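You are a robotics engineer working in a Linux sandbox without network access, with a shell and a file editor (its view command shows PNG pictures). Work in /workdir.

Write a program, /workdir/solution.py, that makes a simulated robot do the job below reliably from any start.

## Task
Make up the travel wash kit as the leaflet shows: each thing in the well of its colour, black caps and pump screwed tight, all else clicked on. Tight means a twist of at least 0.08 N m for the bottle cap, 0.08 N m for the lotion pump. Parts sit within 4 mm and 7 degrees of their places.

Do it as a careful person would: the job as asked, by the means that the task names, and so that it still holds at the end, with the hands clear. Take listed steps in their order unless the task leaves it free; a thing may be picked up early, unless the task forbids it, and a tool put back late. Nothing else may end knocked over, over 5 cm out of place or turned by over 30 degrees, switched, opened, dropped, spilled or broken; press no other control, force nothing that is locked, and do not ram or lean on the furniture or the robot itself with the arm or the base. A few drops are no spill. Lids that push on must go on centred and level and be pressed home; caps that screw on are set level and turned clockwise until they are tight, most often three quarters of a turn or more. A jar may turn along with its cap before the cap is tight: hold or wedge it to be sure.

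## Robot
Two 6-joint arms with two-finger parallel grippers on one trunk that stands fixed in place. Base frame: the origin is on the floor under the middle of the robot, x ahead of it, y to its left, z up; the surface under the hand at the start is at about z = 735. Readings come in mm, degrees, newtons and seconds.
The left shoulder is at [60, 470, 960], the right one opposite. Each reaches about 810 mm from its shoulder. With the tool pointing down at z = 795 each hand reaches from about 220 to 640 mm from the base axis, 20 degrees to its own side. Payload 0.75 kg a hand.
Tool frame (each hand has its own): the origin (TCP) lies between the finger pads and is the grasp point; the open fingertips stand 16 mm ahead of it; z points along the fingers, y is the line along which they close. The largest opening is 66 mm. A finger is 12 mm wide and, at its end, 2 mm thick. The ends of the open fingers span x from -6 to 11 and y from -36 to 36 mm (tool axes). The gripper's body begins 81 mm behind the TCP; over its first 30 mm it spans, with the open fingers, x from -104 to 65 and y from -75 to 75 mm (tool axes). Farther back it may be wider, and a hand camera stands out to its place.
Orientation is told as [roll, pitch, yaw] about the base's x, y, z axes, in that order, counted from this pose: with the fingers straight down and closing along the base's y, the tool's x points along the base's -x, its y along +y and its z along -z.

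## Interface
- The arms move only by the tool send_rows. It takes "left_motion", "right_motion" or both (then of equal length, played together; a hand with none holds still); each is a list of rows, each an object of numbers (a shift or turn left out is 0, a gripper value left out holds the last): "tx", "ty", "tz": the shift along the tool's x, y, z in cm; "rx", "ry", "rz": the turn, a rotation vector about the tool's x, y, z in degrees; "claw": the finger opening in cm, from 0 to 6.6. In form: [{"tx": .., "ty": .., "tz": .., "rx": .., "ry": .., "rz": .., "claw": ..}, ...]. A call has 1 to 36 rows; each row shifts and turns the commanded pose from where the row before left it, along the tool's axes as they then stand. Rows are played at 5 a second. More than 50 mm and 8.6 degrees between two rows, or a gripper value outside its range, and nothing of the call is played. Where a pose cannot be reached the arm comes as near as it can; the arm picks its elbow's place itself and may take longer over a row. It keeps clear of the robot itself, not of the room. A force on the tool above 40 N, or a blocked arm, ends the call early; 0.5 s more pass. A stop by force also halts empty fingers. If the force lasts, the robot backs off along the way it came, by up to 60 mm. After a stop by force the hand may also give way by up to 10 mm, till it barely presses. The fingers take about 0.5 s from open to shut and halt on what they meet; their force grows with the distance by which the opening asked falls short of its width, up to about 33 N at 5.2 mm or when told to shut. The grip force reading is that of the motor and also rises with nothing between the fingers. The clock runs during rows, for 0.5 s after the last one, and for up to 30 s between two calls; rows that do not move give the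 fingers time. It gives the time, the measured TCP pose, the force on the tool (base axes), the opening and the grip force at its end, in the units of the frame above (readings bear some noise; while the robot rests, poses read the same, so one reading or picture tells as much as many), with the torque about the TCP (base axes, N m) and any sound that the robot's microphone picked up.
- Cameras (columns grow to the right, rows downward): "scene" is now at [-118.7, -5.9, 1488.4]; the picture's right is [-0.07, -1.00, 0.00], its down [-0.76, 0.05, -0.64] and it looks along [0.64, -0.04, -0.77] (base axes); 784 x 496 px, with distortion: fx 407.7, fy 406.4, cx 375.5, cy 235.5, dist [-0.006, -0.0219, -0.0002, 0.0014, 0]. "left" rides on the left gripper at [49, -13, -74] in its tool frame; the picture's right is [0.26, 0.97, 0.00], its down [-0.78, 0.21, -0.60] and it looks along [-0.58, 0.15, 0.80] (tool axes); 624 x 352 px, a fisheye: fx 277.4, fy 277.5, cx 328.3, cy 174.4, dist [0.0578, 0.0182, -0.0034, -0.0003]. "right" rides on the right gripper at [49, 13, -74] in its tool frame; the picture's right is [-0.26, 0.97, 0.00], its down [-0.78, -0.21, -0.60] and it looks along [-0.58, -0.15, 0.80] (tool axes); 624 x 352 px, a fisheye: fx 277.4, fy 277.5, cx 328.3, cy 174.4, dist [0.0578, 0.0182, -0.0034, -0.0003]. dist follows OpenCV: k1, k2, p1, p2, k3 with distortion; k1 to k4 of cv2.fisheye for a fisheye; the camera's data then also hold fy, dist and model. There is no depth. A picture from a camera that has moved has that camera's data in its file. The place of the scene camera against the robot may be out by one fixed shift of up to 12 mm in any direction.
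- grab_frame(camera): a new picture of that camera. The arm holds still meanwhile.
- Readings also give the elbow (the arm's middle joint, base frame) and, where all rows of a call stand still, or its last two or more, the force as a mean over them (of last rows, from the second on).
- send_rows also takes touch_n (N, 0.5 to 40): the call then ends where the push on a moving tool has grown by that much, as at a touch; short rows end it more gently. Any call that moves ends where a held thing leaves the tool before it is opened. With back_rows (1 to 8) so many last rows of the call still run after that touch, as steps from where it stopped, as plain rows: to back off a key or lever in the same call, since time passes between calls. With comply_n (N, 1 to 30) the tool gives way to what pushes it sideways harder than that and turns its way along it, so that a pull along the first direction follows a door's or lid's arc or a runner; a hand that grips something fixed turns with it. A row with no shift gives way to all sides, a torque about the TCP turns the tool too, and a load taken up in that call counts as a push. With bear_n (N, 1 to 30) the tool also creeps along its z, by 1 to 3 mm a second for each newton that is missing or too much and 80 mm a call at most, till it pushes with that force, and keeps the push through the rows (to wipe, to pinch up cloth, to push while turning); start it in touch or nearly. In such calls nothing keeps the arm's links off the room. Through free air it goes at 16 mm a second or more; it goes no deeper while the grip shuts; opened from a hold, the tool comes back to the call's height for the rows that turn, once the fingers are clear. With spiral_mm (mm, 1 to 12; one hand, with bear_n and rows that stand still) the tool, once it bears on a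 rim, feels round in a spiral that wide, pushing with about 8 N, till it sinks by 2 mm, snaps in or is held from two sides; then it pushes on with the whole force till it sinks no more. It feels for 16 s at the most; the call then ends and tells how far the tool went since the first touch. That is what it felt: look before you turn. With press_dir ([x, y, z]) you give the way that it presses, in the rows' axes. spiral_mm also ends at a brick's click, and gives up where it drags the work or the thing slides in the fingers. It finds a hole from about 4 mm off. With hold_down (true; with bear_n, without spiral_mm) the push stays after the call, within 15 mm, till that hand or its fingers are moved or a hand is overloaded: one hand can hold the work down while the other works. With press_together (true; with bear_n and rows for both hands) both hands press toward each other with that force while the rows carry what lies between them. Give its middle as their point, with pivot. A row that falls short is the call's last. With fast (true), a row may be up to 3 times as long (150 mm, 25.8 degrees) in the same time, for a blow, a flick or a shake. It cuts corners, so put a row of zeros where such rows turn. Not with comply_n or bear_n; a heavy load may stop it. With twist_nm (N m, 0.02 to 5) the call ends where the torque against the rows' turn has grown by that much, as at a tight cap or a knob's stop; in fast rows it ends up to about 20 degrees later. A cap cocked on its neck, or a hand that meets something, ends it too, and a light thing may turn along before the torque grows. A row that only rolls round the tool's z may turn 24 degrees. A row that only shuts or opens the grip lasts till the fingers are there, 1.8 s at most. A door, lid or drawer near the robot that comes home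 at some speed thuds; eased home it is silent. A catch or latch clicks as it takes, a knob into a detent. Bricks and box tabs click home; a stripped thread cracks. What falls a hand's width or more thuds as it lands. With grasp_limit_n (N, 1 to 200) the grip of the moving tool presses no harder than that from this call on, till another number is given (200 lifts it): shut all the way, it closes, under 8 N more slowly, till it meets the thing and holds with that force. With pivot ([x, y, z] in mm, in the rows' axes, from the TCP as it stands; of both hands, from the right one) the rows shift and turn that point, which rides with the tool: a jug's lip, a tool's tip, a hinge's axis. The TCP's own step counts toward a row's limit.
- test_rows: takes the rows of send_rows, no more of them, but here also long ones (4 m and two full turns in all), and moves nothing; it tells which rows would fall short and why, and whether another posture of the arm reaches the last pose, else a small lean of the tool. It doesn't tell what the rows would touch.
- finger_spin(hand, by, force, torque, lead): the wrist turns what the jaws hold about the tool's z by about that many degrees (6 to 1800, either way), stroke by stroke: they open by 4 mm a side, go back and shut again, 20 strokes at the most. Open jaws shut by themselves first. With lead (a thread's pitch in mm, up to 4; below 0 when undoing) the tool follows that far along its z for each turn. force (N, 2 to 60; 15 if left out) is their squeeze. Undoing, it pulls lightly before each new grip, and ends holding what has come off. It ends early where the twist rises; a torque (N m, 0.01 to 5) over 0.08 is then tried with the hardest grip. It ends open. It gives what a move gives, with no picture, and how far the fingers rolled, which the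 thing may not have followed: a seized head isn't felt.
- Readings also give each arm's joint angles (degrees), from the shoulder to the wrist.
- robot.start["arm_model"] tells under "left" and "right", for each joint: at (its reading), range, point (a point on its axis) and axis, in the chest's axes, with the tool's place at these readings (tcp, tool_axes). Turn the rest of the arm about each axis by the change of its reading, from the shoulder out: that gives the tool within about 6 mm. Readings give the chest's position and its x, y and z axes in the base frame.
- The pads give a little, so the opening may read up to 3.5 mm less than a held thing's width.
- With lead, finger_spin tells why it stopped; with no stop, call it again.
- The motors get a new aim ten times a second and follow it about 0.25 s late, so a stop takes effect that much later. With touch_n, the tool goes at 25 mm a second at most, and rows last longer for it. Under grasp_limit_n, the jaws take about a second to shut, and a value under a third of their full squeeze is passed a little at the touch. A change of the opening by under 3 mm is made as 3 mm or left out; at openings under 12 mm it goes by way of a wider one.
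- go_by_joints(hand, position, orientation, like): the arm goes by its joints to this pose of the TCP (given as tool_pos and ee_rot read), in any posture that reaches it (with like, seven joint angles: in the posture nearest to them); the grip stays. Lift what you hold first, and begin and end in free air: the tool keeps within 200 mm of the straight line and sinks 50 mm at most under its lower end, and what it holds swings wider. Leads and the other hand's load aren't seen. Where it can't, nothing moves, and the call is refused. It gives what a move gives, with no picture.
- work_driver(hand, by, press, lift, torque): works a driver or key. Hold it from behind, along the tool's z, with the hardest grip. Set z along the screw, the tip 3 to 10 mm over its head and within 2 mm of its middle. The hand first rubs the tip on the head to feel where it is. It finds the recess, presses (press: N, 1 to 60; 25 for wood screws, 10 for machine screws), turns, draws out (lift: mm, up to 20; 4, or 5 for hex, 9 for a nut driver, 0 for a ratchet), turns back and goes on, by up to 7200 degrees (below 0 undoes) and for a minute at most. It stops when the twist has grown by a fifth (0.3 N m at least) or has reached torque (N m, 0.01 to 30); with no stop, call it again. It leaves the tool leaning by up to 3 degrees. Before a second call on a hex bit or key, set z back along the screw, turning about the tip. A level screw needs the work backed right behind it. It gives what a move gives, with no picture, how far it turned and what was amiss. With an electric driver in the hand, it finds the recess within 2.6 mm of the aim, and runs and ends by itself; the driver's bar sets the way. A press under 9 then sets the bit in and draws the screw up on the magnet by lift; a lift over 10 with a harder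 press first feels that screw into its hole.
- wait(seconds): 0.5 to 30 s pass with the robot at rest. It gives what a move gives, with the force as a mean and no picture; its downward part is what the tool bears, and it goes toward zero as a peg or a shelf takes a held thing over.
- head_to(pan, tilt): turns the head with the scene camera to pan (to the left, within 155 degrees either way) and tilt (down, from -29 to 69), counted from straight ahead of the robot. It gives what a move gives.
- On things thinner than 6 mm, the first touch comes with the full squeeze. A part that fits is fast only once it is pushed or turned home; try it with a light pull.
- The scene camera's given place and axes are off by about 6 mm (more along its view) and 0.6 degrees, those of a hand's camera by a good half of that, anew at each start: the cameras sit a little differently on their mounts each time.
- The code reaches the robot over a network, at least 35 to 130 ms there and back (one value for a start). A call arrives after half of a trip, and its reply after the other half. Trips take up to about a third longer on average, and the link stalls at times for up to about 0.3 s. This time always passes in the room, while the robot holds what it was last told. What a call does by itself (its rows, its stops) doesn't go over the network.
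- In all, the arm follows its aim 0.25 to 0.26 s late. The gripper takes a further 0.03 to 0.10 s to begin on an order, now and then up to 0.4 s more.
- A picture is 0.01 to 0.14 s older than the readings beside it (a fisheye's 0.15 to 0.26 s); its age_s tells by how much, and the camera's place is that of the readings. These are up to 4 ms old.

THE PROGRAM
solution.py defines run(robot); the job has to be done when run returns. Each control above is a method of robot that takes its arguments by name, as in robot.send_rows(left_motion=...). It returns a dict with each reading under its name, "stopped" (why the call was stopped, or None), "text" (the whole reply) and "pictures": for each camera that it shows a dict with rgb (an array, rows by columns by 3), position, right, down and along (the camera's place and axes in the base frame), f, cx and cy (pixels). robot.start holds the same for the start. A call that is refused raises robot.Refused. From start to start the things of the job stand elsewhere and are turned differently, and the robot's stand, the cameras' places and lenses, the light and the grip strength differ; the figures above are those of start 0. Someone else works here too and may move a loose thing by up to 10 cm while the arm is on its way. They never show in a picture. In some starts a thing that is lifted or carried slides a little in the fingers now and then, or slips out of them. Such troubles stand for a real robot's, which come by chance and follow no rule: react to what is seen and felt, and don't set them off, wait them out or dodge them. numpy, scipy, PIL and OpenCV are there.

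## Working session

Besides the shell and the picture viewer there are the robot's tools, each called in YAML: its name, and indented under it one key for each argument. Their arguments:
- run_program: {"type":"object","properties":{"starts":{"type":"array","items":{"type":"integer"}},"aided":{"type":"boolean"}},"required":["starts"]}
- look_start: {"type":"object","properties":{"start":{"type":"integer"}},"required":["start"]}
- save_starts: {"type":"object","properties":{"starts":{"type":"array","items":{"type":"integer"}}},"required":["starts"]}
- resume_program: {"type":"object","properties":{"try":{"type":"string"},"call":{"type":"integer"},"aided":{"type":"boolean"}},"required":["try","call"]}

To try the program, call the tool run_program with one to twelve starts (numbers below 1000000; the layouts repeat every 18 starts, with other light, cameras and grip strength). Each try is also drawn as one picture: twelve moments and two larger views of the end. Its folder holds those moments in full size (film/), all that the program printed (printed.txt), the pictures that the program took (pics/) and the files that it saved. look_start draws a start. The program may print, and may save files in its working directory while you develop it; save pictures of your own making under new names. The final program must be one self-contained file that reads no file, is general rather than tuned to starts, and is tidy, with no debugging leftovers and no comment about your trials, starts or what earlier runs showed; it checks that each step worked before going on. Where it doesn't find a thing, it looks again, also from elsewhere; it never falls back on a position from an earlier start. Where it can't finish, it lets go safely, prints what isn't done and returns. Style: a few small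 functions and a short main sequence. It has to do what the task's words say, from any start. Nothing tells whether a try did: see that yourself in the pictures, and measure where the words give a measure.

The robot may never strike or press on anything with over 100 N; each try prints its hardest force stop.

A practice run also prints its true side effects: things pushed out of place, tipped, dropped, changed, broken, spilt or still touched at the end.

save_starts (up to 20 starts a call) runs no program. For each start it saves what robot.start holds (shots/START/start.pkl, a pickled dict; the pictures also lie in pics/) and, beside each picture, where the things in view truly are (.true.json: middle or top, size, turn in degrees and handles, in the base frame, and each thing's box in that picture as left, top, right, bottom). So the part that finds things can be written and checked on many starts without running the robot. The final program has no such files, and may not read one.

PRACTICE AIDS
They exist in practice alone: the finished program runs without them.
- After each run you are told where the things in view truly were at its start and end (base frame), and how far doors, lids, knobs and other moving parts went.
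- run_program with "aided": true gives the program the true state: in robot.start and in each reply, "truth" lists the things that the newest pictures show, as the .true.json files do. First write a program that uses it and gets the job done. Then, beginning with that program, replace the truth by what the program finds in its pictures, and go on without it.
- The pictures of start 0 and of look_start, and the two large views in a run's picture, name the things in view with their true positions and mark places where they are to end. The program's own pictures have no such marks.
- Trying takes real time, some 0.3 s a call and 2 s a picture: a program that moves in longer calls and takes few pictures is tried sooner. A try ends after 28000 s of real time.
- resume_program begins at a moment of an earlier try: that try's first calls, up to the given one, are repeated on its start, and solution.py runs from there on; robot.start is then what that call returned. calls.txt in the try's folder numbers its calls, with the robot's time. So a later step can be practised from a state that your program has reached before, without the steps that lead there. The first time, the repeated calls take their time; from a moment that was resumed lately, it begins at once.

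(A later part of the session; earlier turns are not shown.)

View /workdir/tmp/sc0.png

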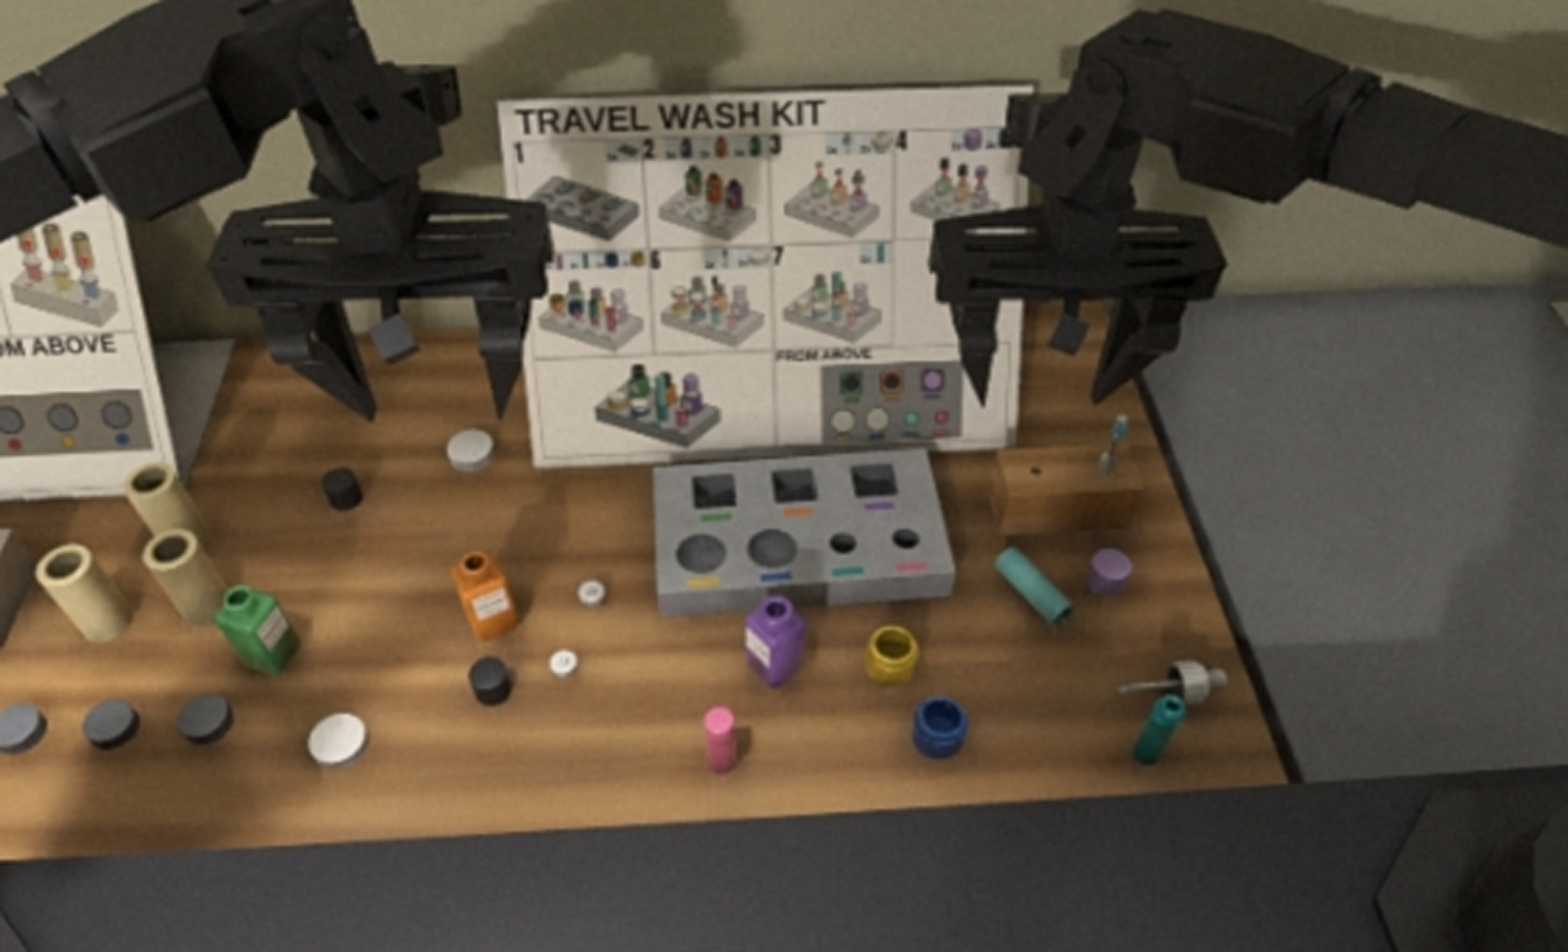

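View /workdir/tmp/sc2.png

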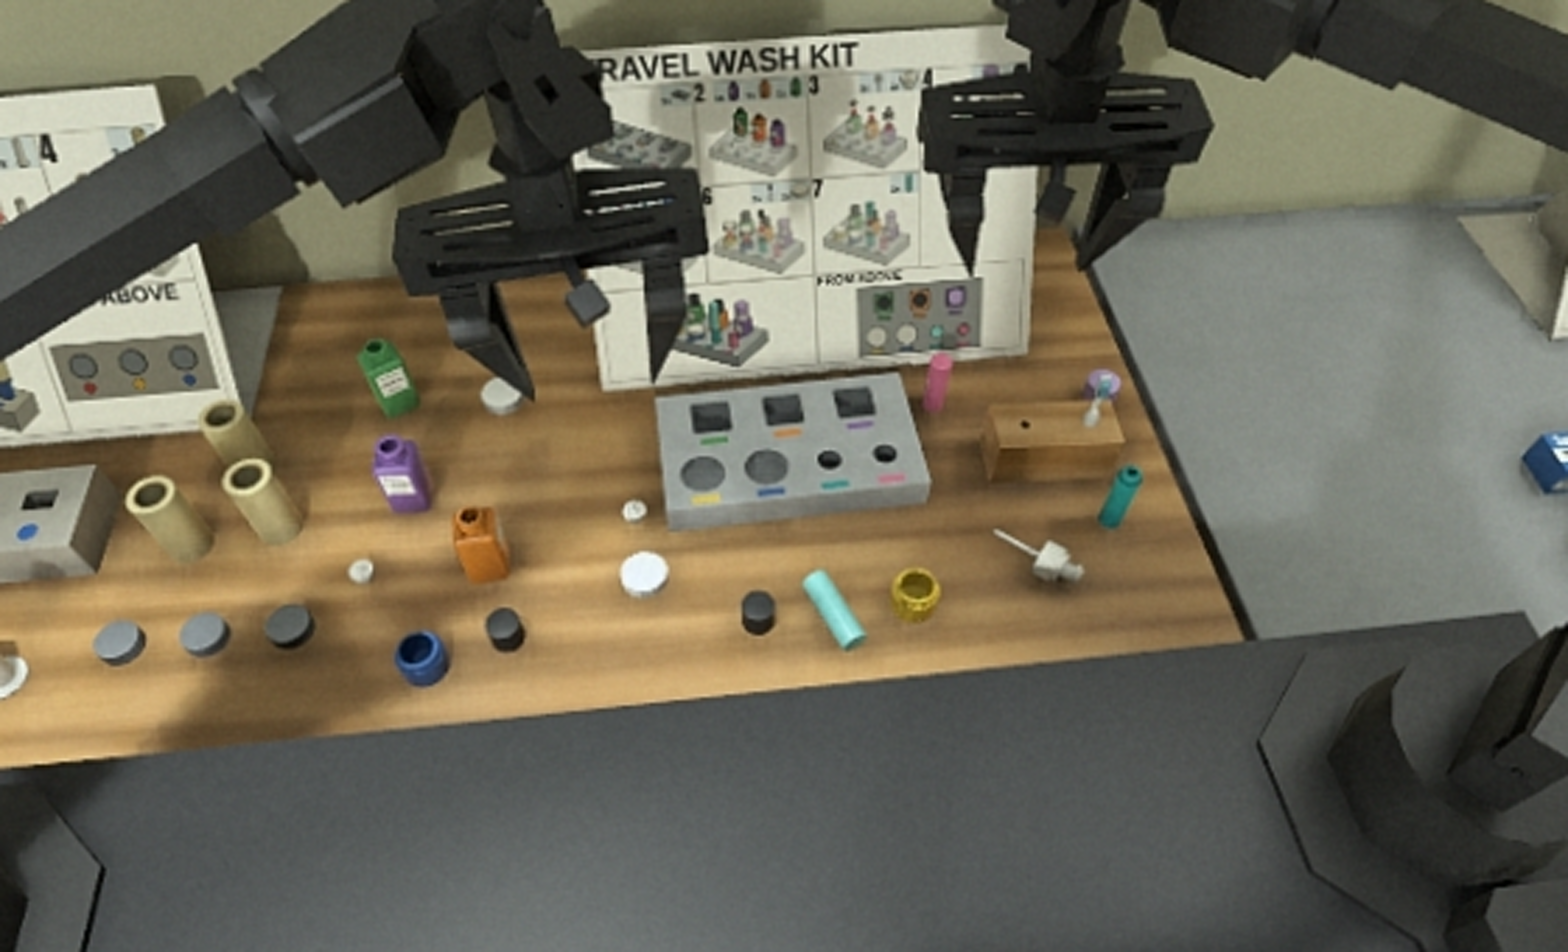

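View /workdir/tmp/sc3.png

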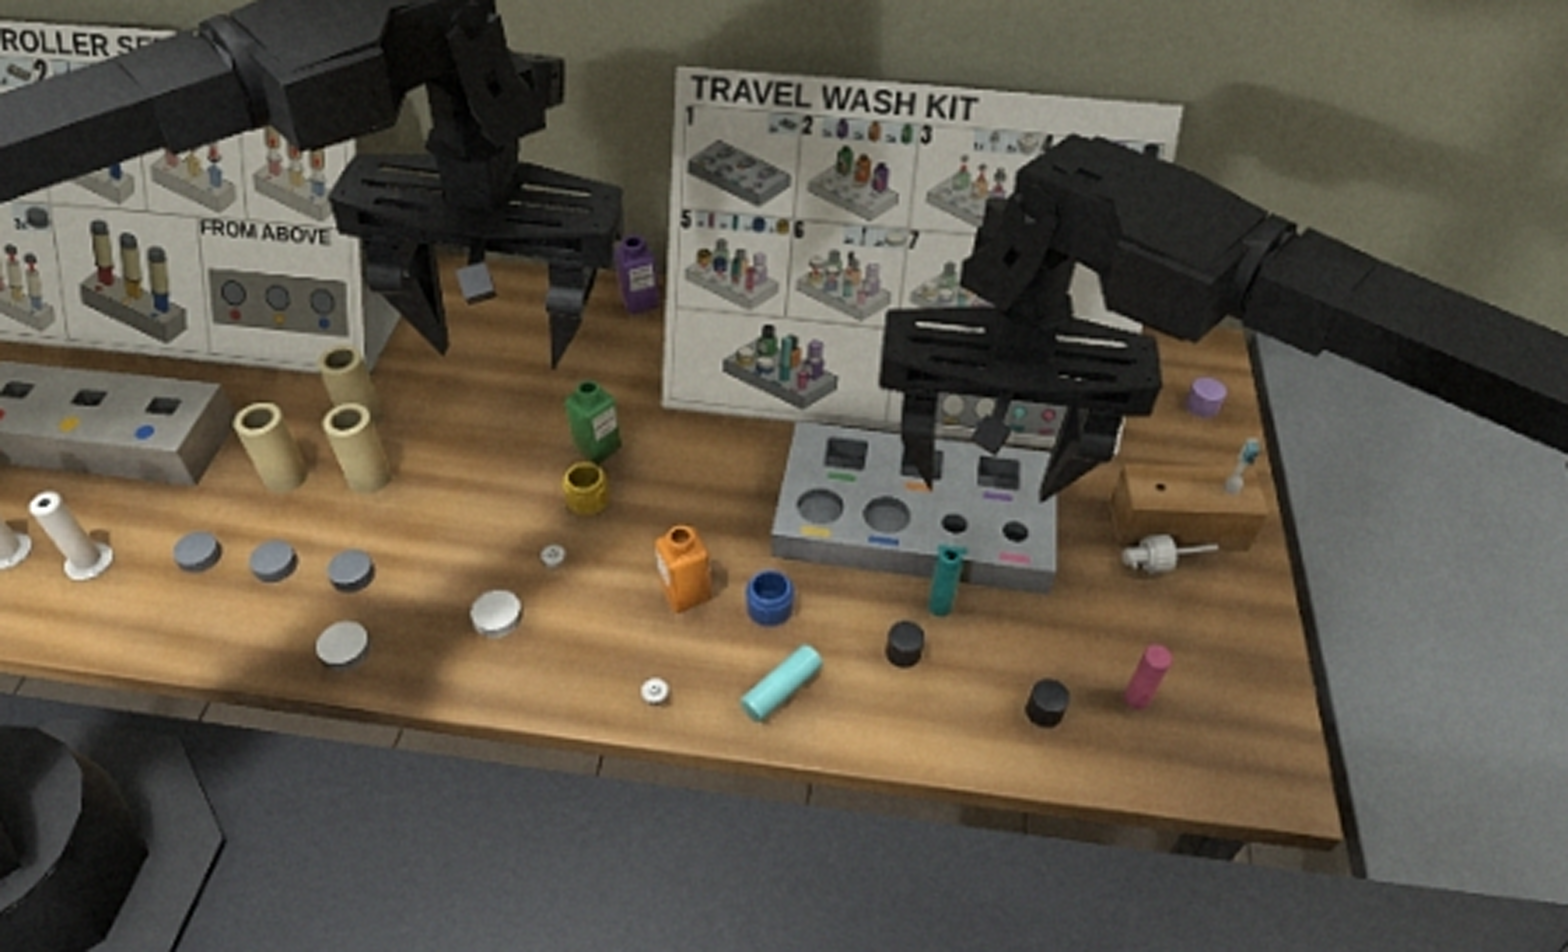

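```bash
cd /workdir; mkdir -p dev; cat > dev/base0.py <<'E'
import time, pickle, json
import numpy as np, cv2
from scipy.spatial.transform import Rotation as Rot
np.set_printoptions(precision=1, suppress=True, linewidth=200)
R0 = np.diag([-1.0, 1.0, -1.0])
def rot(axis, deg):
    return Rot.from_rotvec(np.radians(deg) * np.array(axis, float)).as_matrix()
def from_rpy(rpy):
    return Rot.from_euler('xyz', rpy, degrees=True).as_matrix() @ R0
def to_rpy(R):
    return Rot.from_matrix(R @ R0).as_euler('xyz', degrees=True)
def tool(yaw, lean=0.0):
    return rot((0,0,1), yaw) @ rot((0,1,0), -lean) @ R0
LOG = []
class Arm:
    def __init__(s, robot, side):
        s.robot, s.side = robot, side
        s.take(robot.start)
        s.cp, s.cR = s.p.copy(), s.R.copy()
    def take(s, r):
        s.r = r
        s.p = np.array(r[s.side + '_tool_pos']); s.R = from_rpy(r[s.side + '_ee_rot'])
        s.f = np.array(r[s.side + '_contact_force']); s.w = r[s.side + '_grip_width']
        s.q = np.array(r[s.side + '_joint angles'])
    def rows(s, p, R, step=40., turn=8.):
        d = np.array(p, float) - s.cp; rv = Rot.from_matrix(s.cR.T @ R).as_rotvec()
        n = int(max(1, np.ceil(np.linalg.norm(d) / step), np.ceil(np.degrees(np.linalg.norm(rv)) / turn)))
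        out = []
        for i in range(n):
            t = s.cR.T @ d / n / 10; r = np.degrees(rv) / n
            out.append(dict(tx=t[0], ty=t[1], tz=t[2], rx=r[0], ry=r[1], rz=r[2]))
            s.cR = s.cR @ Rot.from_rotvec(rv / n).as_matrix()
        s.cp = np.array(p, float)
        return [{k: float(v) for k, v in o.items()} for o in out]
    def send(s, rows, tag='', **kw):
        t = time.time()
        r = s.robot.send_rows(**{s.side + '_motion': rows}, **kw); s.take(r)
        print(tag, s.side, 't', r['time'], 'cmd', s.cp, 'err', s.p - s.cp, 'rot err', np.degrees(Rot.from_matrix(s.R @ s.cR.T).as_rotvec()), 'f', s.f, 'w', s.w, 'q', s.q, r['stopped'], list(r.get('pictures', {})), round(time.time() - t, 2))
        return r
    def go(s, p, R, tag='', **kw):
        return s.send(s.rows(p, R), tag, **kw)
    def look(s, tag=''):
        t = time.time()
        r = s.robot.grab_frame(camera=s.side)
        LOG.append((tag, r))
        print('  look', tag, r.get('time'), round(time.time() - t, 2))
        return r
def dump():
    pickle.dump(LOG, open('log.pkl', 'wb'))
E
cat > dev/e1.py <<'E'
def run(robot):
    import os
    print(os.getcwd(), os.listdir('.'), os.path.exists('/workdir/dev'), os.cpu_count())
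    print([x for x in dir(robot) if not x.startswith('_')])
    L, R = Arm(robot, 'left'), Arm(robot, 'right')
    r = R.send([{}], 'zero'); print(r['text']); print(r.keys())
    R.send([{}], 'zero')
    L.go((250, 330, 1050), tool(0))
    R.go((470, -60, 930), tool(20, 25), 'leaflet')
    R.send([{}], 'zero'); R.send([{}], 'zero')
    r = R.look('leaflet'); print(r['text']); print(r.keys()); print(r.get('truth'))
    R.go((520, -130, 900), tool(20, 25), 'leaflet'); R.send([{}], 'zero'); R.look('leaflet')
    R.go((520, 10, 900), tool(20, 35), 'leaflet'); R.send([{}], 'zero'); R.look('leaflet')
    R.go((440, -80, 860), tool(20, 0), 'caddy'); R.send([{}], 'zero'); R.look('caddy')
    R.go((440, -280, 860), tool(20, 0), 'stand'); R.send([{}], 'zero'); R.look('stand')
    R.go((460, -330, 850), tool(20, 25), 'stand'); R.send([{}], 'zero'); R.look('stand')
    R.go((298, -332, 840), tool(0, 0), 'pump'); R.send([{}], 'zero'); R.look('pump')
    R.go((330, -130, 840), tool(20, 0), 'pot'); R.send([{}], 'zero'); R.look('pot')
    R.go((250, -330, 1050), tool(0))
    L.go((348, 114, 840), tool(-30, 0), 'nozzle'); L.send([{}], 'zero'); L.look('nozzle')
    L.go((348, 114, 775), tool(-30, 0), 'nozzle'); L.send([{}], 'zero'); L.look('nozzle')
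    L.go((348, 114, 900), tool(-30, 0))
    L.go((250, 330, 1050), tool(0))
    r = robot.grab_frame(camera='scene'); LOG.append(('scene', r))
    dump()
E
cat dev/base0.py dev/e1.py > solution.py
```

```text
(no output)
```

run_program:
  starts: [0]
  aided: true

```text
start 0: the program ran to its end; ended at 33 s after 38 calls; force stops 0; side effects: none; picture: runs/003_start0/film.png
truly, at the start (base frame, mm): wash kit caddy middle [459.0, -71.0, 751.0], turned -89.0 degrees; shampoo bottle middle [376.0, 338.0, 774.0], turned 157.0 degrees; conditioner bottle middle [396.0, 172.0, 774.0], turned -65.0 degrees; lotion bottle middle [341.0, -44.0, 774.0], turned -143.0 degrees; day cream pot middle [336.0, -131.0, 750.0], turned 9.0 degrees; night cream pot middle [274.0, -157.0, 750.0], turned 88.0 degrees; toothbrush handle middle [251.0, -304.0, 770.0], turned -58.0 degrees; lip balm middle [265.0, -1.0, 766.0], turned 93.0 degrees; bottle nozzle middle [348.0, 114.0, 743.0], turned -118.0 degrees; bottle cap middle [531.0, 309.0, 747.0], turned 20.0 degrees; bottle nozzle middle [411.0, 96.0, 743.0], turned 122.0 degrees; bottle cap middle [335.0, 167.0, 747.0], turned -128.0 degrees; pot lid middle [296.0, 273.0, 740.0], turned 49.0 degrees; pot lid middle [575.0, 207.0, 740.0], turned 82.0 degrees; lotion pump middle [298.0, -332.0, 750.0], turned -87.0 degrees; pump cover middle [404.0, -314.0, 747.0], turned -77.0 degrees
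truly, at the end (base frame, mm): wash kit caddy middle [459.0, -71.0, 751.0], turned -89.0 degrees; shampoo bottle middle [376.0, 338.0, 774.0], turned 157.0 degrees; conditioner bottle middle [396.0, 172.0, 774.0], turned -65.0 degrees; lotion bottle middle [341.0, -44.0, 774.0], turned -143.0 degrees; day cream pot middle [336.0, -131.0, 750.0], turned 9.0 degrees; night cream pot middle [274.0, -157.0, 750.0], turned 88.0 degrees; toothbrush handle middle [251.0, -304.0, 770.0], turned -58.0 degrees; lip balm middle [265.0, -1.0, 766.0], turned 93.0 degrees; bottle nozzle middle [435.0, 138.0, 744.0], turned -120.0 degrees; bottle cap middle [531.0, 309.0, 747.0], turned 20.0 degrees; bottle nozzle middle [411.0, 96.0, 743.0], turned 122.0 degrees; bottle cap middle [335.0, 167.0, 747.0], turned -128.0 degrees; pot lid middle [296.0, 273.0, 740.0], turned 49.0 degrees; pot lid middle [575.0, 207.0, 740.0], turned 82.0 degrees; lotion pump middle [298.0, -332.0, 750.0], turned -87.0 degrees; pump cover middle [404.0, -314.0, 747.0], turned -77.0 degrees
  59.3  6.8] None [] 0.65
zero right t 15.4 cmd [ 440. -280.  860.] err [ -2.2   1.8 -10.5] rot err [-0.6  1.5  0.1] f [11.7  6.3 -3.7] w 66.0 q [26.9 23.9  0.  98.5  0.1 59.2  6.7] None [] 0.33
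  look stand None 0.8
stand right t 16.9 cmd [ 460. -330.  850.] err [-2.   3.6 -9.7] rot err [-0.   1.5  0.1] f [ 8.9  4.2 -4.5] w 66.0 q [ 19.5  14.3   0.  120.9   1.8  21.3  -2.1] None [] 0.71
zero right t 17.6 cmd [ 460. -330.  850.] err [-2.1  3.3 -9.6] rot err [0.1 1.2 0.1] f [10.2  4.5 -4.1] w 66.0 q [ 19.5  14.2   0.  121.1   1.9  20.9  -2.2] None [] 0.75
  look stand None 0.8
pump right t 19.2 cmd [ 298. -332.  840.] err [ 1.   0.9 -4.3] rot err [ 0.  -0.1  0.4] f [ 8.3  4.5 -6.4] w 66.0 q [ 30.1   2.7   0.  134.8   0.   42.5  29.7] None [] 0.76
zero right t 20.0 cmd [ 298. -332.  840.] err [-1.6  0.6 -4.5] rot err [-0.1  0.2  0.4] f [ 8.4  4.3 -4.7] w 66.0 q [ 30.4   2.5   0.  135.2   0.1  42.5  29.9] None [] 0.34
  look pump None 0.84
pot right t 21.9 cmd [ 330. -130.  840.] err [ 0.4 -1.1  2.4] rot err [ 0.1 -0.6 -0.3] f [-5.9 -8.5  0.2] w 66.0 q [51.6 25.   0.  98.2 -0.4 56.4 32. ] None [] 0.96
zero right t 22.7 cmd [ 330. -130.  840.] err [ 0.  -0.6  2.5] rot err [ 0.2 -0.3 -0.1] f [-6.8 -8.9  0.5] w 66.0 q [51.6 25.2  0.  98.  -0.2 56.5 31.8] None [] 0.66
  look pot None 0.6
 right t 24.9 cmd [ 250. -330. 1050.] err [-0.2  3.  -6.8] rot err [-0.4  0.6  0.1] f [-0.7  1.6 -6. ] w 66.0 q [ 36.9 -22.4   0.  115.7   0.1  87.5  36.8] None [] 0.95
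nozzle left t 27.1 cmd [348. 114. 840.] err [-1.3  3.   1.6] rot err [-0.1 -0.2  0.5] f [-5.8  8.1  1. ] w 66.0 q [51.  28.7  0.  92.   0.  59.2 21.4] None [] 1.06
zero left t 27.9 cmd [348. 114. 840.] err [-0.6  1.3  1.1] rot err [-0.2 -0.2  0.4] f [-6.6  9.   2.9] w 66.0 q [51.  29.   0.  91.6  0.  59.1 21.4] None [] 0.58
  look nozzle None 0.56
nozzle left t 28.9 cmd [348. 114. 775.] err [ 3.1 -3.   7.1] rot err [-0.5 -0.5  0.1] f [ 1.5 -2.1  3.5] w 66.0 q [51.  35.9  0.  92.4 -0.1 50.9 21.1] None [] 0.56
zero left t 29.6 cmd [348. 114. 775.] err [ 3.2 -3.   6.2] rot err [-0.6 -0.6  0.1] f [ 1.8 -1.2  3.7] w 66.0 q [51.  36.   0.  92.5 -0.1 50.7 21.1] None [] 0.42
  look nozzle None 0.58
 left t 31.1 cmd [348. 114. 900.] err [ -2.2   3.3 -15.1] rot err [ 1.3  1.  -0. ] f [-0.2  0.1 -4.7] w 66.0 q [51.  25.8  0.  87.7  0.  68.1 21. ] None [] 0.72
 left t 33.2 cmd [ 250.  330. 1050.] err [ 1.8 -1.2 -0.7] rot err [-0.4 -0.2 -0.4] f [ 5.2 -4.6  3.3] w 66.0 q [ 36.2 -23.1   0.  115.1   0.2  87.6  35.8] None [] 1.11
```

```bash
cd /workdir; ls runs/003_start0 runs/003_start0/pics; cut -c1-900 runs/003_start0/printed.txt | head -70; head -20 runs/003_start0/calls.txt | cut -c1-200
```

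```text
runs/003_start0:
calls.txt
film
film.png
log.pkl
pics
printed.txt
solution.py

runs/003_start0/pics:
000_left.json
000_left.png
000_right.json
000_right.png
000_scene.json
000_scene.png
008_right.json
008_right.png
011_right.json
011_right.png
014_right.json
014_right.png
018_right.json
018_right.png
021_right.json
021_right.png
025_right.json
025_right.png
028_right.json
028_right.png
032_right.json
032_right.png
037_left.json
037_left.png
040_left.json
040_left.png
044_scene.json
044_scene.png
/workdir/runs/003_start0 ['.link', 'solution.py', 'printed.txt', 'pics'] True 2
['Refused', 'start']
zero right t 0.8 cmd [ 363.5 -206.9 1008.9] err [0.2 0.3 0. ] rot err [ 0.1  0.  -0. ] f [3.  2.5 2.6] w 66.0 q [41.   9.2  0.  88.1 -0.1 83.3 40.8] None [] 0.35
time: 0.8
left_tool_pos: [324.7, 143.4, 1061.1]
left_ee_rot: [0.6, 0.4, 0.0]
left_contact_force: [1.9, -2.5, 3.5]
left_mean force: [1.74, -1.94, 1.77]
left_moment: [0.21, 0.21, 0.03]
left_grip_width: 66.0
left_grip_force: 0.0
left_joint angles: [51.0, 12.6, 0.0, 73.3, -0.1, 94.8, 51.0]
left_elbow: [138.1, 374.0, 1239.8]
right_tool_pos: [363.7, -206.6, 1008.9]
right_ee_rot: [-0.4, 0.4, 0.1]
right_contact_force: [3.0, 2.5, 2.6]
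right_mean force: [2.2, 1.9, 2.17]
right_moment: [-0.22, 0.25, 0.01]
right_grip_width: 66.0
right_grip_force: 0.0
right_joint angles: [41.0, 9.2, 0.0, 88.1, -0.1, 83.3, 40.8]
right_elbow: [140.1, -400.1, 1247.1]
right joints allow a turn about the tool's z of: [130.0, -210.0]
chest position: [0.0, 0.1, 959.9]
chest axes: [[1.0, 0.0, 0.0], [0.0, 1.0, 0.0], [0.0, 0.0, 1.0]]
head pan, tilt: [-3.8, 50.0]
dict_keys(['stopped', 'text', 'time', 'left_tool_pos', 'left_ee_rot', 'left_contact_force', 'left_mean force', 'left_moment', 'left_grip_width', 'left_grip_force', 'left_joint angles', 'left_elbow', 'right_tool_pos', 'right_ee_rot', 'right_contact_force', 'right_mean force', 'right_moment', 'right_grip_width', 'right_grip_force', 'right_joint angles', 'right_elbow', "right joints allow a turn about the tool's z of", 'chest position', 'chest axes', 'head pan, tilt', 'truth', 'pictures'])
zero right t 1.5 cmd [ 363.5 -206.9 1008.9] err [0.2 0.3 0. ] rot err [ 0.1  0.  -0. ] f [2.3 2.3 2. ] w 66.0 q [41.   9.2  0.  88.1 -0.1 83.3 40.8] None [] 0.32
 left t 3.3 cmd [ 250.  330. 1050.] err [ 1.6 -3.9 -0.3] rot err [-0.   0.1  0.1] f [ 4.7 -5.   4.4] w 66.0 q [ 36.8 -22.5   0.  114.5   0.1  88.1  36.9] None [] 0.67
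leaflet right t 4.9 cmd [470. -60. 930.] err [-1.2 -2.8  4. ] rot err [-0.3  0.4 -0.4] f [-9.2 -9.9 -0.2] w 66.0 q [ 49.   32.4   0.   70.2 -14.2  56.7  35. ] None [] 0.61
zero right t 5.6 cmd [470. -60. 930.] err [ 0.1 -0.9  3.9] rot err [-0.3  0.2 -0.4] f [-9.2 -9.8 -0.5] w 66.0 q [ 49.   32.7   0.   69.7 -14.4  56.6  35. ] None [] 0.3
zero right t 6.4 cmd [470. -60. 930.] err [ 0.1 -0.9  3.9] rot err [-0.3  0.2 -0.4] f [ -8.9 -11.   -0.1] w 66.0 q [ 49.   32.7   0.   69.7 -14.4  56.6  35. ] None [] 0.53
  look leaflet None 0.69
taken
dict_keys(['stopped', 'text', 'taken', 'truth', 'pictures'])
[{'name': 'wash kit caddy', 'centre': [459.0, -71.0, 751.0], 'size': [230.0, 130.0, 32.0], 'yaw': -89.0, 'tilt': 0, 'foot_top_z': [735.0, 767.0]}, {'name': 'shampoo bottle', 'centre': [376.0, 338.0, 774.0], 'size': [34.0, 34.0, 78.0], 'yaw': 157.0, 'tilt': 0, 'foot_top_z': [735.0, 813.0]}, {'name': 'conditioner bottle', 'centre': [396.0, 172.0, 774.0], 'size': [34.0, 34.0, 78.0], 'yaw': -65.0, 'tilt': 0, 'foot_top_z': [735.0, 813.0]}, {'name': 'lotion bottle', 'centre': [341.0, -44.0, 774.0], 'size': [34.0, 34.0, 78.0], 'yaw': -143.0, 'tilt': 0, 'foot_top_z': [735.0, 813.0]}, {'name': 'day cream pot', 'centre': [336.0, -131.0, 750.0], 'size': [38.0, 38.0, 31.0], 'yaw': 9.0, 'tilt': 0, 'foot_top_z': [735.0, 766.0]}, {'name': 'night cream pot', 'centre': [274.0, -157.0, 750.0], 'size': [38.0, 38.0, 31.0], 'yaw': 88.0, 'tilt': 0, 'foot_top_z': [735.0, 766.0]}, {'name': 'toothbrush handle', 
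leaflet right t 7.6 cmd [ 520. -130.  900.] err [-0.2  1.2 -3. ] rot err [-0.6  0.6 -0.2] f [8.  7.  1.6] w 66.0 q [ 39.5  32.8   0.   76.9 -11.1  48.1  25.3] None [] 0.47
zero right t 8.4 cmd [ 520. -130.  900.] err [-0.3  1.1 -3.5] rot err [-0.6  0.6 -0.2] f [7.6 6.7 2.4] w 66.0 q [ 39.4  32.8   0.   77.  -11.   48.   25.2] None [] 0.33
  look leaflet None 0.72
leaflet right t 9.8 cmd [520.  10. 900.] err [-0.7 -2.3  3.2] rot err [0.2 0.1 0.3] f [-11.6 -15.   -0.6] w 66.0 q [ 51.2  48.9   0.   49.8 -21.6  52.3  39.8] None [] 0.75
zero right t 10.6 cmd [520.  10. 900.] err [ 0.  -1.7  3.5] rot err [ 0.2 -0.   0.2] f [ -9.1 -12.3   0.2] w 66.0 q [ 51.2  49.1   0.   49.4 -21.8  52.4  39.9] None [] 0.39
  look leaflet None 0.67
caddy right t 12.3 cmd [440. -80. 860.] err [ -2.    1.1 -17. ] rot err [-1.3  0.7  0. ] f [11.1 12.1 -3.6] w 66.0 q [46.1 46.9  0.  58.4 -0.4 76.3 26.1] None [] 1.06
zero right t 13.1 cmd [440. -80. 860.] err [ -2.3   0.3 -16.6] rot err [-1.4  1.   0. ] f [ 7.1  8.7 -4. ] w 66.0 q [46.  46.9  0.  58.4 -0.3 76.5 26. ] None [] 0.39
  look caddy None 0.71
stand right t 14.7 cmd [ 440. -280.  860.] err [ -1.6   2.6 -10.1] rot err [-0.7  1.3  0.1] f [10.7  5.2 -3.4] w 66.0 q [27.  24.   0.  98.3  0.  59.3  6.8] None [] 0.65
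zero right t 15.4 cmd [ 440. -280.  860.] err [ -2.2   1.8 -10.5] rot err [-0.6  1.5  0.1] f [11.7  6.3 -3.7] w 66.0 q [26.9 23.9  0.  98.5  0.1 59.2  6.7] None [] 0.33
  look stand None 0.8
stand right t 16.9 cmd [ 460. -330.  850.] err [-2.   3.6 -9.7] rot err [-0.   1.5  0.1] f [ 8.9  4.2 -4.5] w 66.0 q [ 19.5  14.3   0.  120.9   1.8  21.3  -2.1] None [] 0.71
zero right t 17.6 cmd [ 460. -330.  850.] err [-2.1  3.3 -9.6] rot err [0.1 1.2 0.1] f [10.2  4.5 -4.1] w 66.0 q [ 19.5  14.2   0.  121.1   1.9  20.9  -2.2] None [] 0.75
  look stand None 0.8
pump right t 19.2 cmd [ 298. -332.  840.] err [ 1.   0.9 -4.3] rot err [ 0.  -0.1  0.4] f [ 8.3  4.5 -6.4] w 66.0 q [ 30.1   2.7   0.  134.8   0.   42.5  29.7] None [] 0.76
zero right t 20.0 cmd [ 298. -332.  840.] err [-1.6  0.6 -4.5] rot err [-0.1  0.2  0.4] f [ 8.4  4.3 -4.7] w 66.0 q [ 30.4   2.5   0.  135.2   0.1  42.5  29.9] None [] 0.34
  look pump None 0.84
pot right t 21.9 cmd [ 330. -130.  840.] err [ 0.4 -1.1  2.4] rot err [ 0.1 -0.6 -0.3] f [-5.9 -8.5  0.2] w 66.0 q [51.6 25.   0.  98.2 -0.4 56.4 32. ] None [] 0.96
zero right t 22.7 cmd [ 330. -130.  840.] err [ 0.  -0.6  2.5] rot err [ 0.2 -0.3 -0.1] f [-6.8 -8.9  0.5] w 66.0 q [51.6 25.2  0.  98.  -0.2 56.5 31.8] None [] 0.66
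  look pot None 0.6
 right t 24.9 cmd [ 250. -330. 1050.] err [-0.2  3.  -6.8] rot err [-0.4  0.6  0.1] f [-0.7  1.6 -6. ] w 66.0 q [ 36.9 -22.4   0.  115.7   0.1  87.5  36.8] None [] 0.95
nozzle left t 27.1 cmd [348. 114. 840.] err [-1.3  3.   1.6] rot err [-0.1 -0.2  0.5] f [-5.8  8.1  1. ] w 66.0 q [51.  28.7  0.  92.   0.  59.2 21.4] None [] 1.06
zero left t 27.9 cmd [348. 114. 840.] err [-0.6  1.3  1.1] rot err [-0.2 -0.2  0.4] f [-6.6  9.   2.9] w 66.0 q [51.  29.   0.  91.6  0.  59.1 21.4] None [] 0.58
  look nozzle None 0.56
nozzle left t 28.9 cmd [348. 114. 775.] err [ 3.1 -3.   7.1] rot err [-0.5 -0.5  0.1] f [ 1.5 -2.1  3.5] w 66.0 q [51.  35.9  0.  92.4 -0.1 50.9 21.1] None [] 0.56
zero left t 29.6 cmd [348. 114. 775.] err [ 3.2 -3.   6.2] rot err [-0.6 -0.6  0.1] f [ 1.8 -1.2  3.7] w 66.0 q [51.  36.   0.  92.5 -0.1 50.7 21.1] None [] 0.42
  look nozzle None 0.58
 left t 31.1 cmd [348. 114. 900.] err [ -2.2   3.3 -15.1] rot err [ 1.3  1.  -0. ] f [-0.2  0.1 -4.7] w 66.0 q [51.  25.8  0.  87.7  0.  68.1 21. ] None [] 0.72
 left t 33.2 cmd [ 250.  330. 1050.] err [ 1.8 -1.2 -0.7] rot err [-0.4 -0.2 -0.4] f [ 5.2 -4.6  3.3] w 66.0 q [ 36.2 -23.1   0.  115.1   0.2  87.6  35.8] None [] 1.11
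1 0.8 s send_rows
2 1.5 s send_rows
3 3.3 s send_rows
4 4.9 s send_rows
5 5.6 s send_rows
6 6.4 s send_rows
7 6.4 s grab_frame
8 7.6 s send_rows
9 8.4 s send_rows
10 8.4 s grab_frame
11 9.8 s send_rows
12 10.6 s send_rows
13 10.6 s grab_frame
14 12.3 s send_rows
15 13.1 s send_rows
16 13.1 s grab_frame
17 14.7 s send_rows
18 15.4 s send_rows
19 15.5 s grab_frame
20 16.9 s send_rows
```

View /workdir/runs/003_start0/film.png

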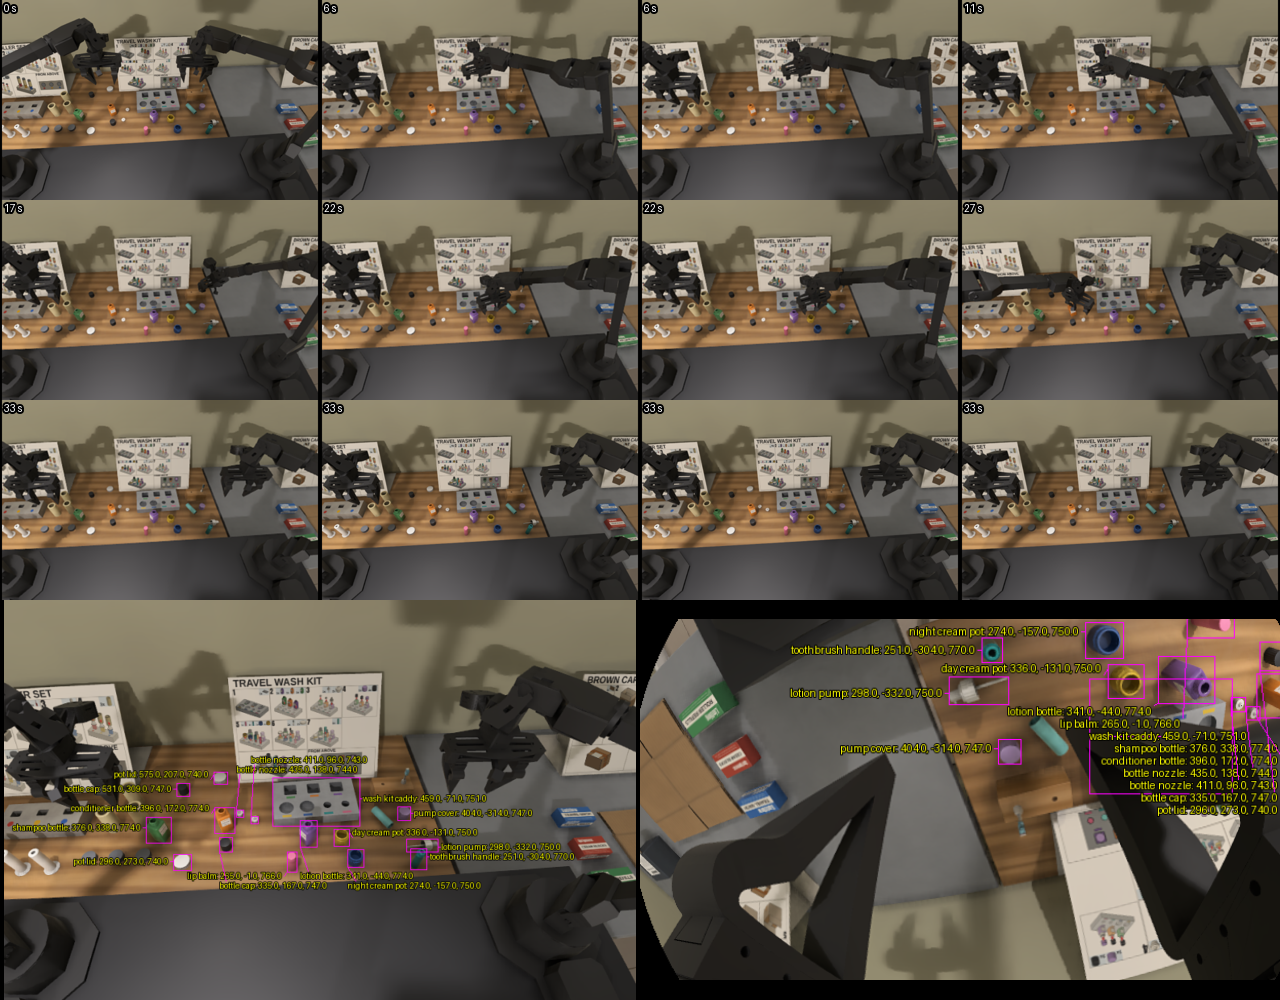

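```bash
cd /workdir; cat > dev/mont.py <<'E'
import sys,cv2,numpy as np
def mont(files,out,scale=1.0,cols=2,flip=True,crop=None):
    ims=[]
    for f in files:
        im=cv2.imread(f) if isinstance(f,str) else f
        if crop: im=im[crop[1]:crop[3],crop[0]:crop[2]]
        if flip and not (isinstance(f,str) and 'scene' in f): im=im[::-1,::-1]
        im=cv2.resize(im,None,fx=scale,fy=scale,interpolation=cv2.INTER_CUBIC)
        if isinstance(f,str): cv2.putText(im,f.split('/')[-1][:-4],(4,14),0,0.5,(0,255,255),1)
        ims.append(im)
    h=max(i.shape[0] for i in ims); w=max(i.shape[1] for i in ims)
    rows=(len(ims)+cols-1)//cols
    M=np.zeros((h*rows,w*cols,3),np.uint8)
    for k,im in enumerate(ims): M[k//cols*h:k//cols*h+im.shape[0],k%cols*w:k%cols*w+im.shape[1]]=im
    cv2.imwrite(out,M)
if __name__=='__main__':
    import glob
    run,scale,cols=sys.argv[1],float(sys.argv[2]),int(sys.argv[3])
    fs=[glob.glob(f'/workdir/runs/{run}*/pics/{int(n):03d}_*.png')[0] for n in sys.argv[4:]]
    mont(fs,'/workdir/tmp/m.png',scale,cols)
E
python3 dev/mont.py 003 2.4 1 8 11; cp tmp/m.png tmp/m1.png; python3 dev/mont.py 003 2.4 1 14 18;  cp tmp/m.png tmp/m2.png; python3 dev/mont.py 003 1.3 2 21 25 28 32 37 40
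```

```text
(no output)
```

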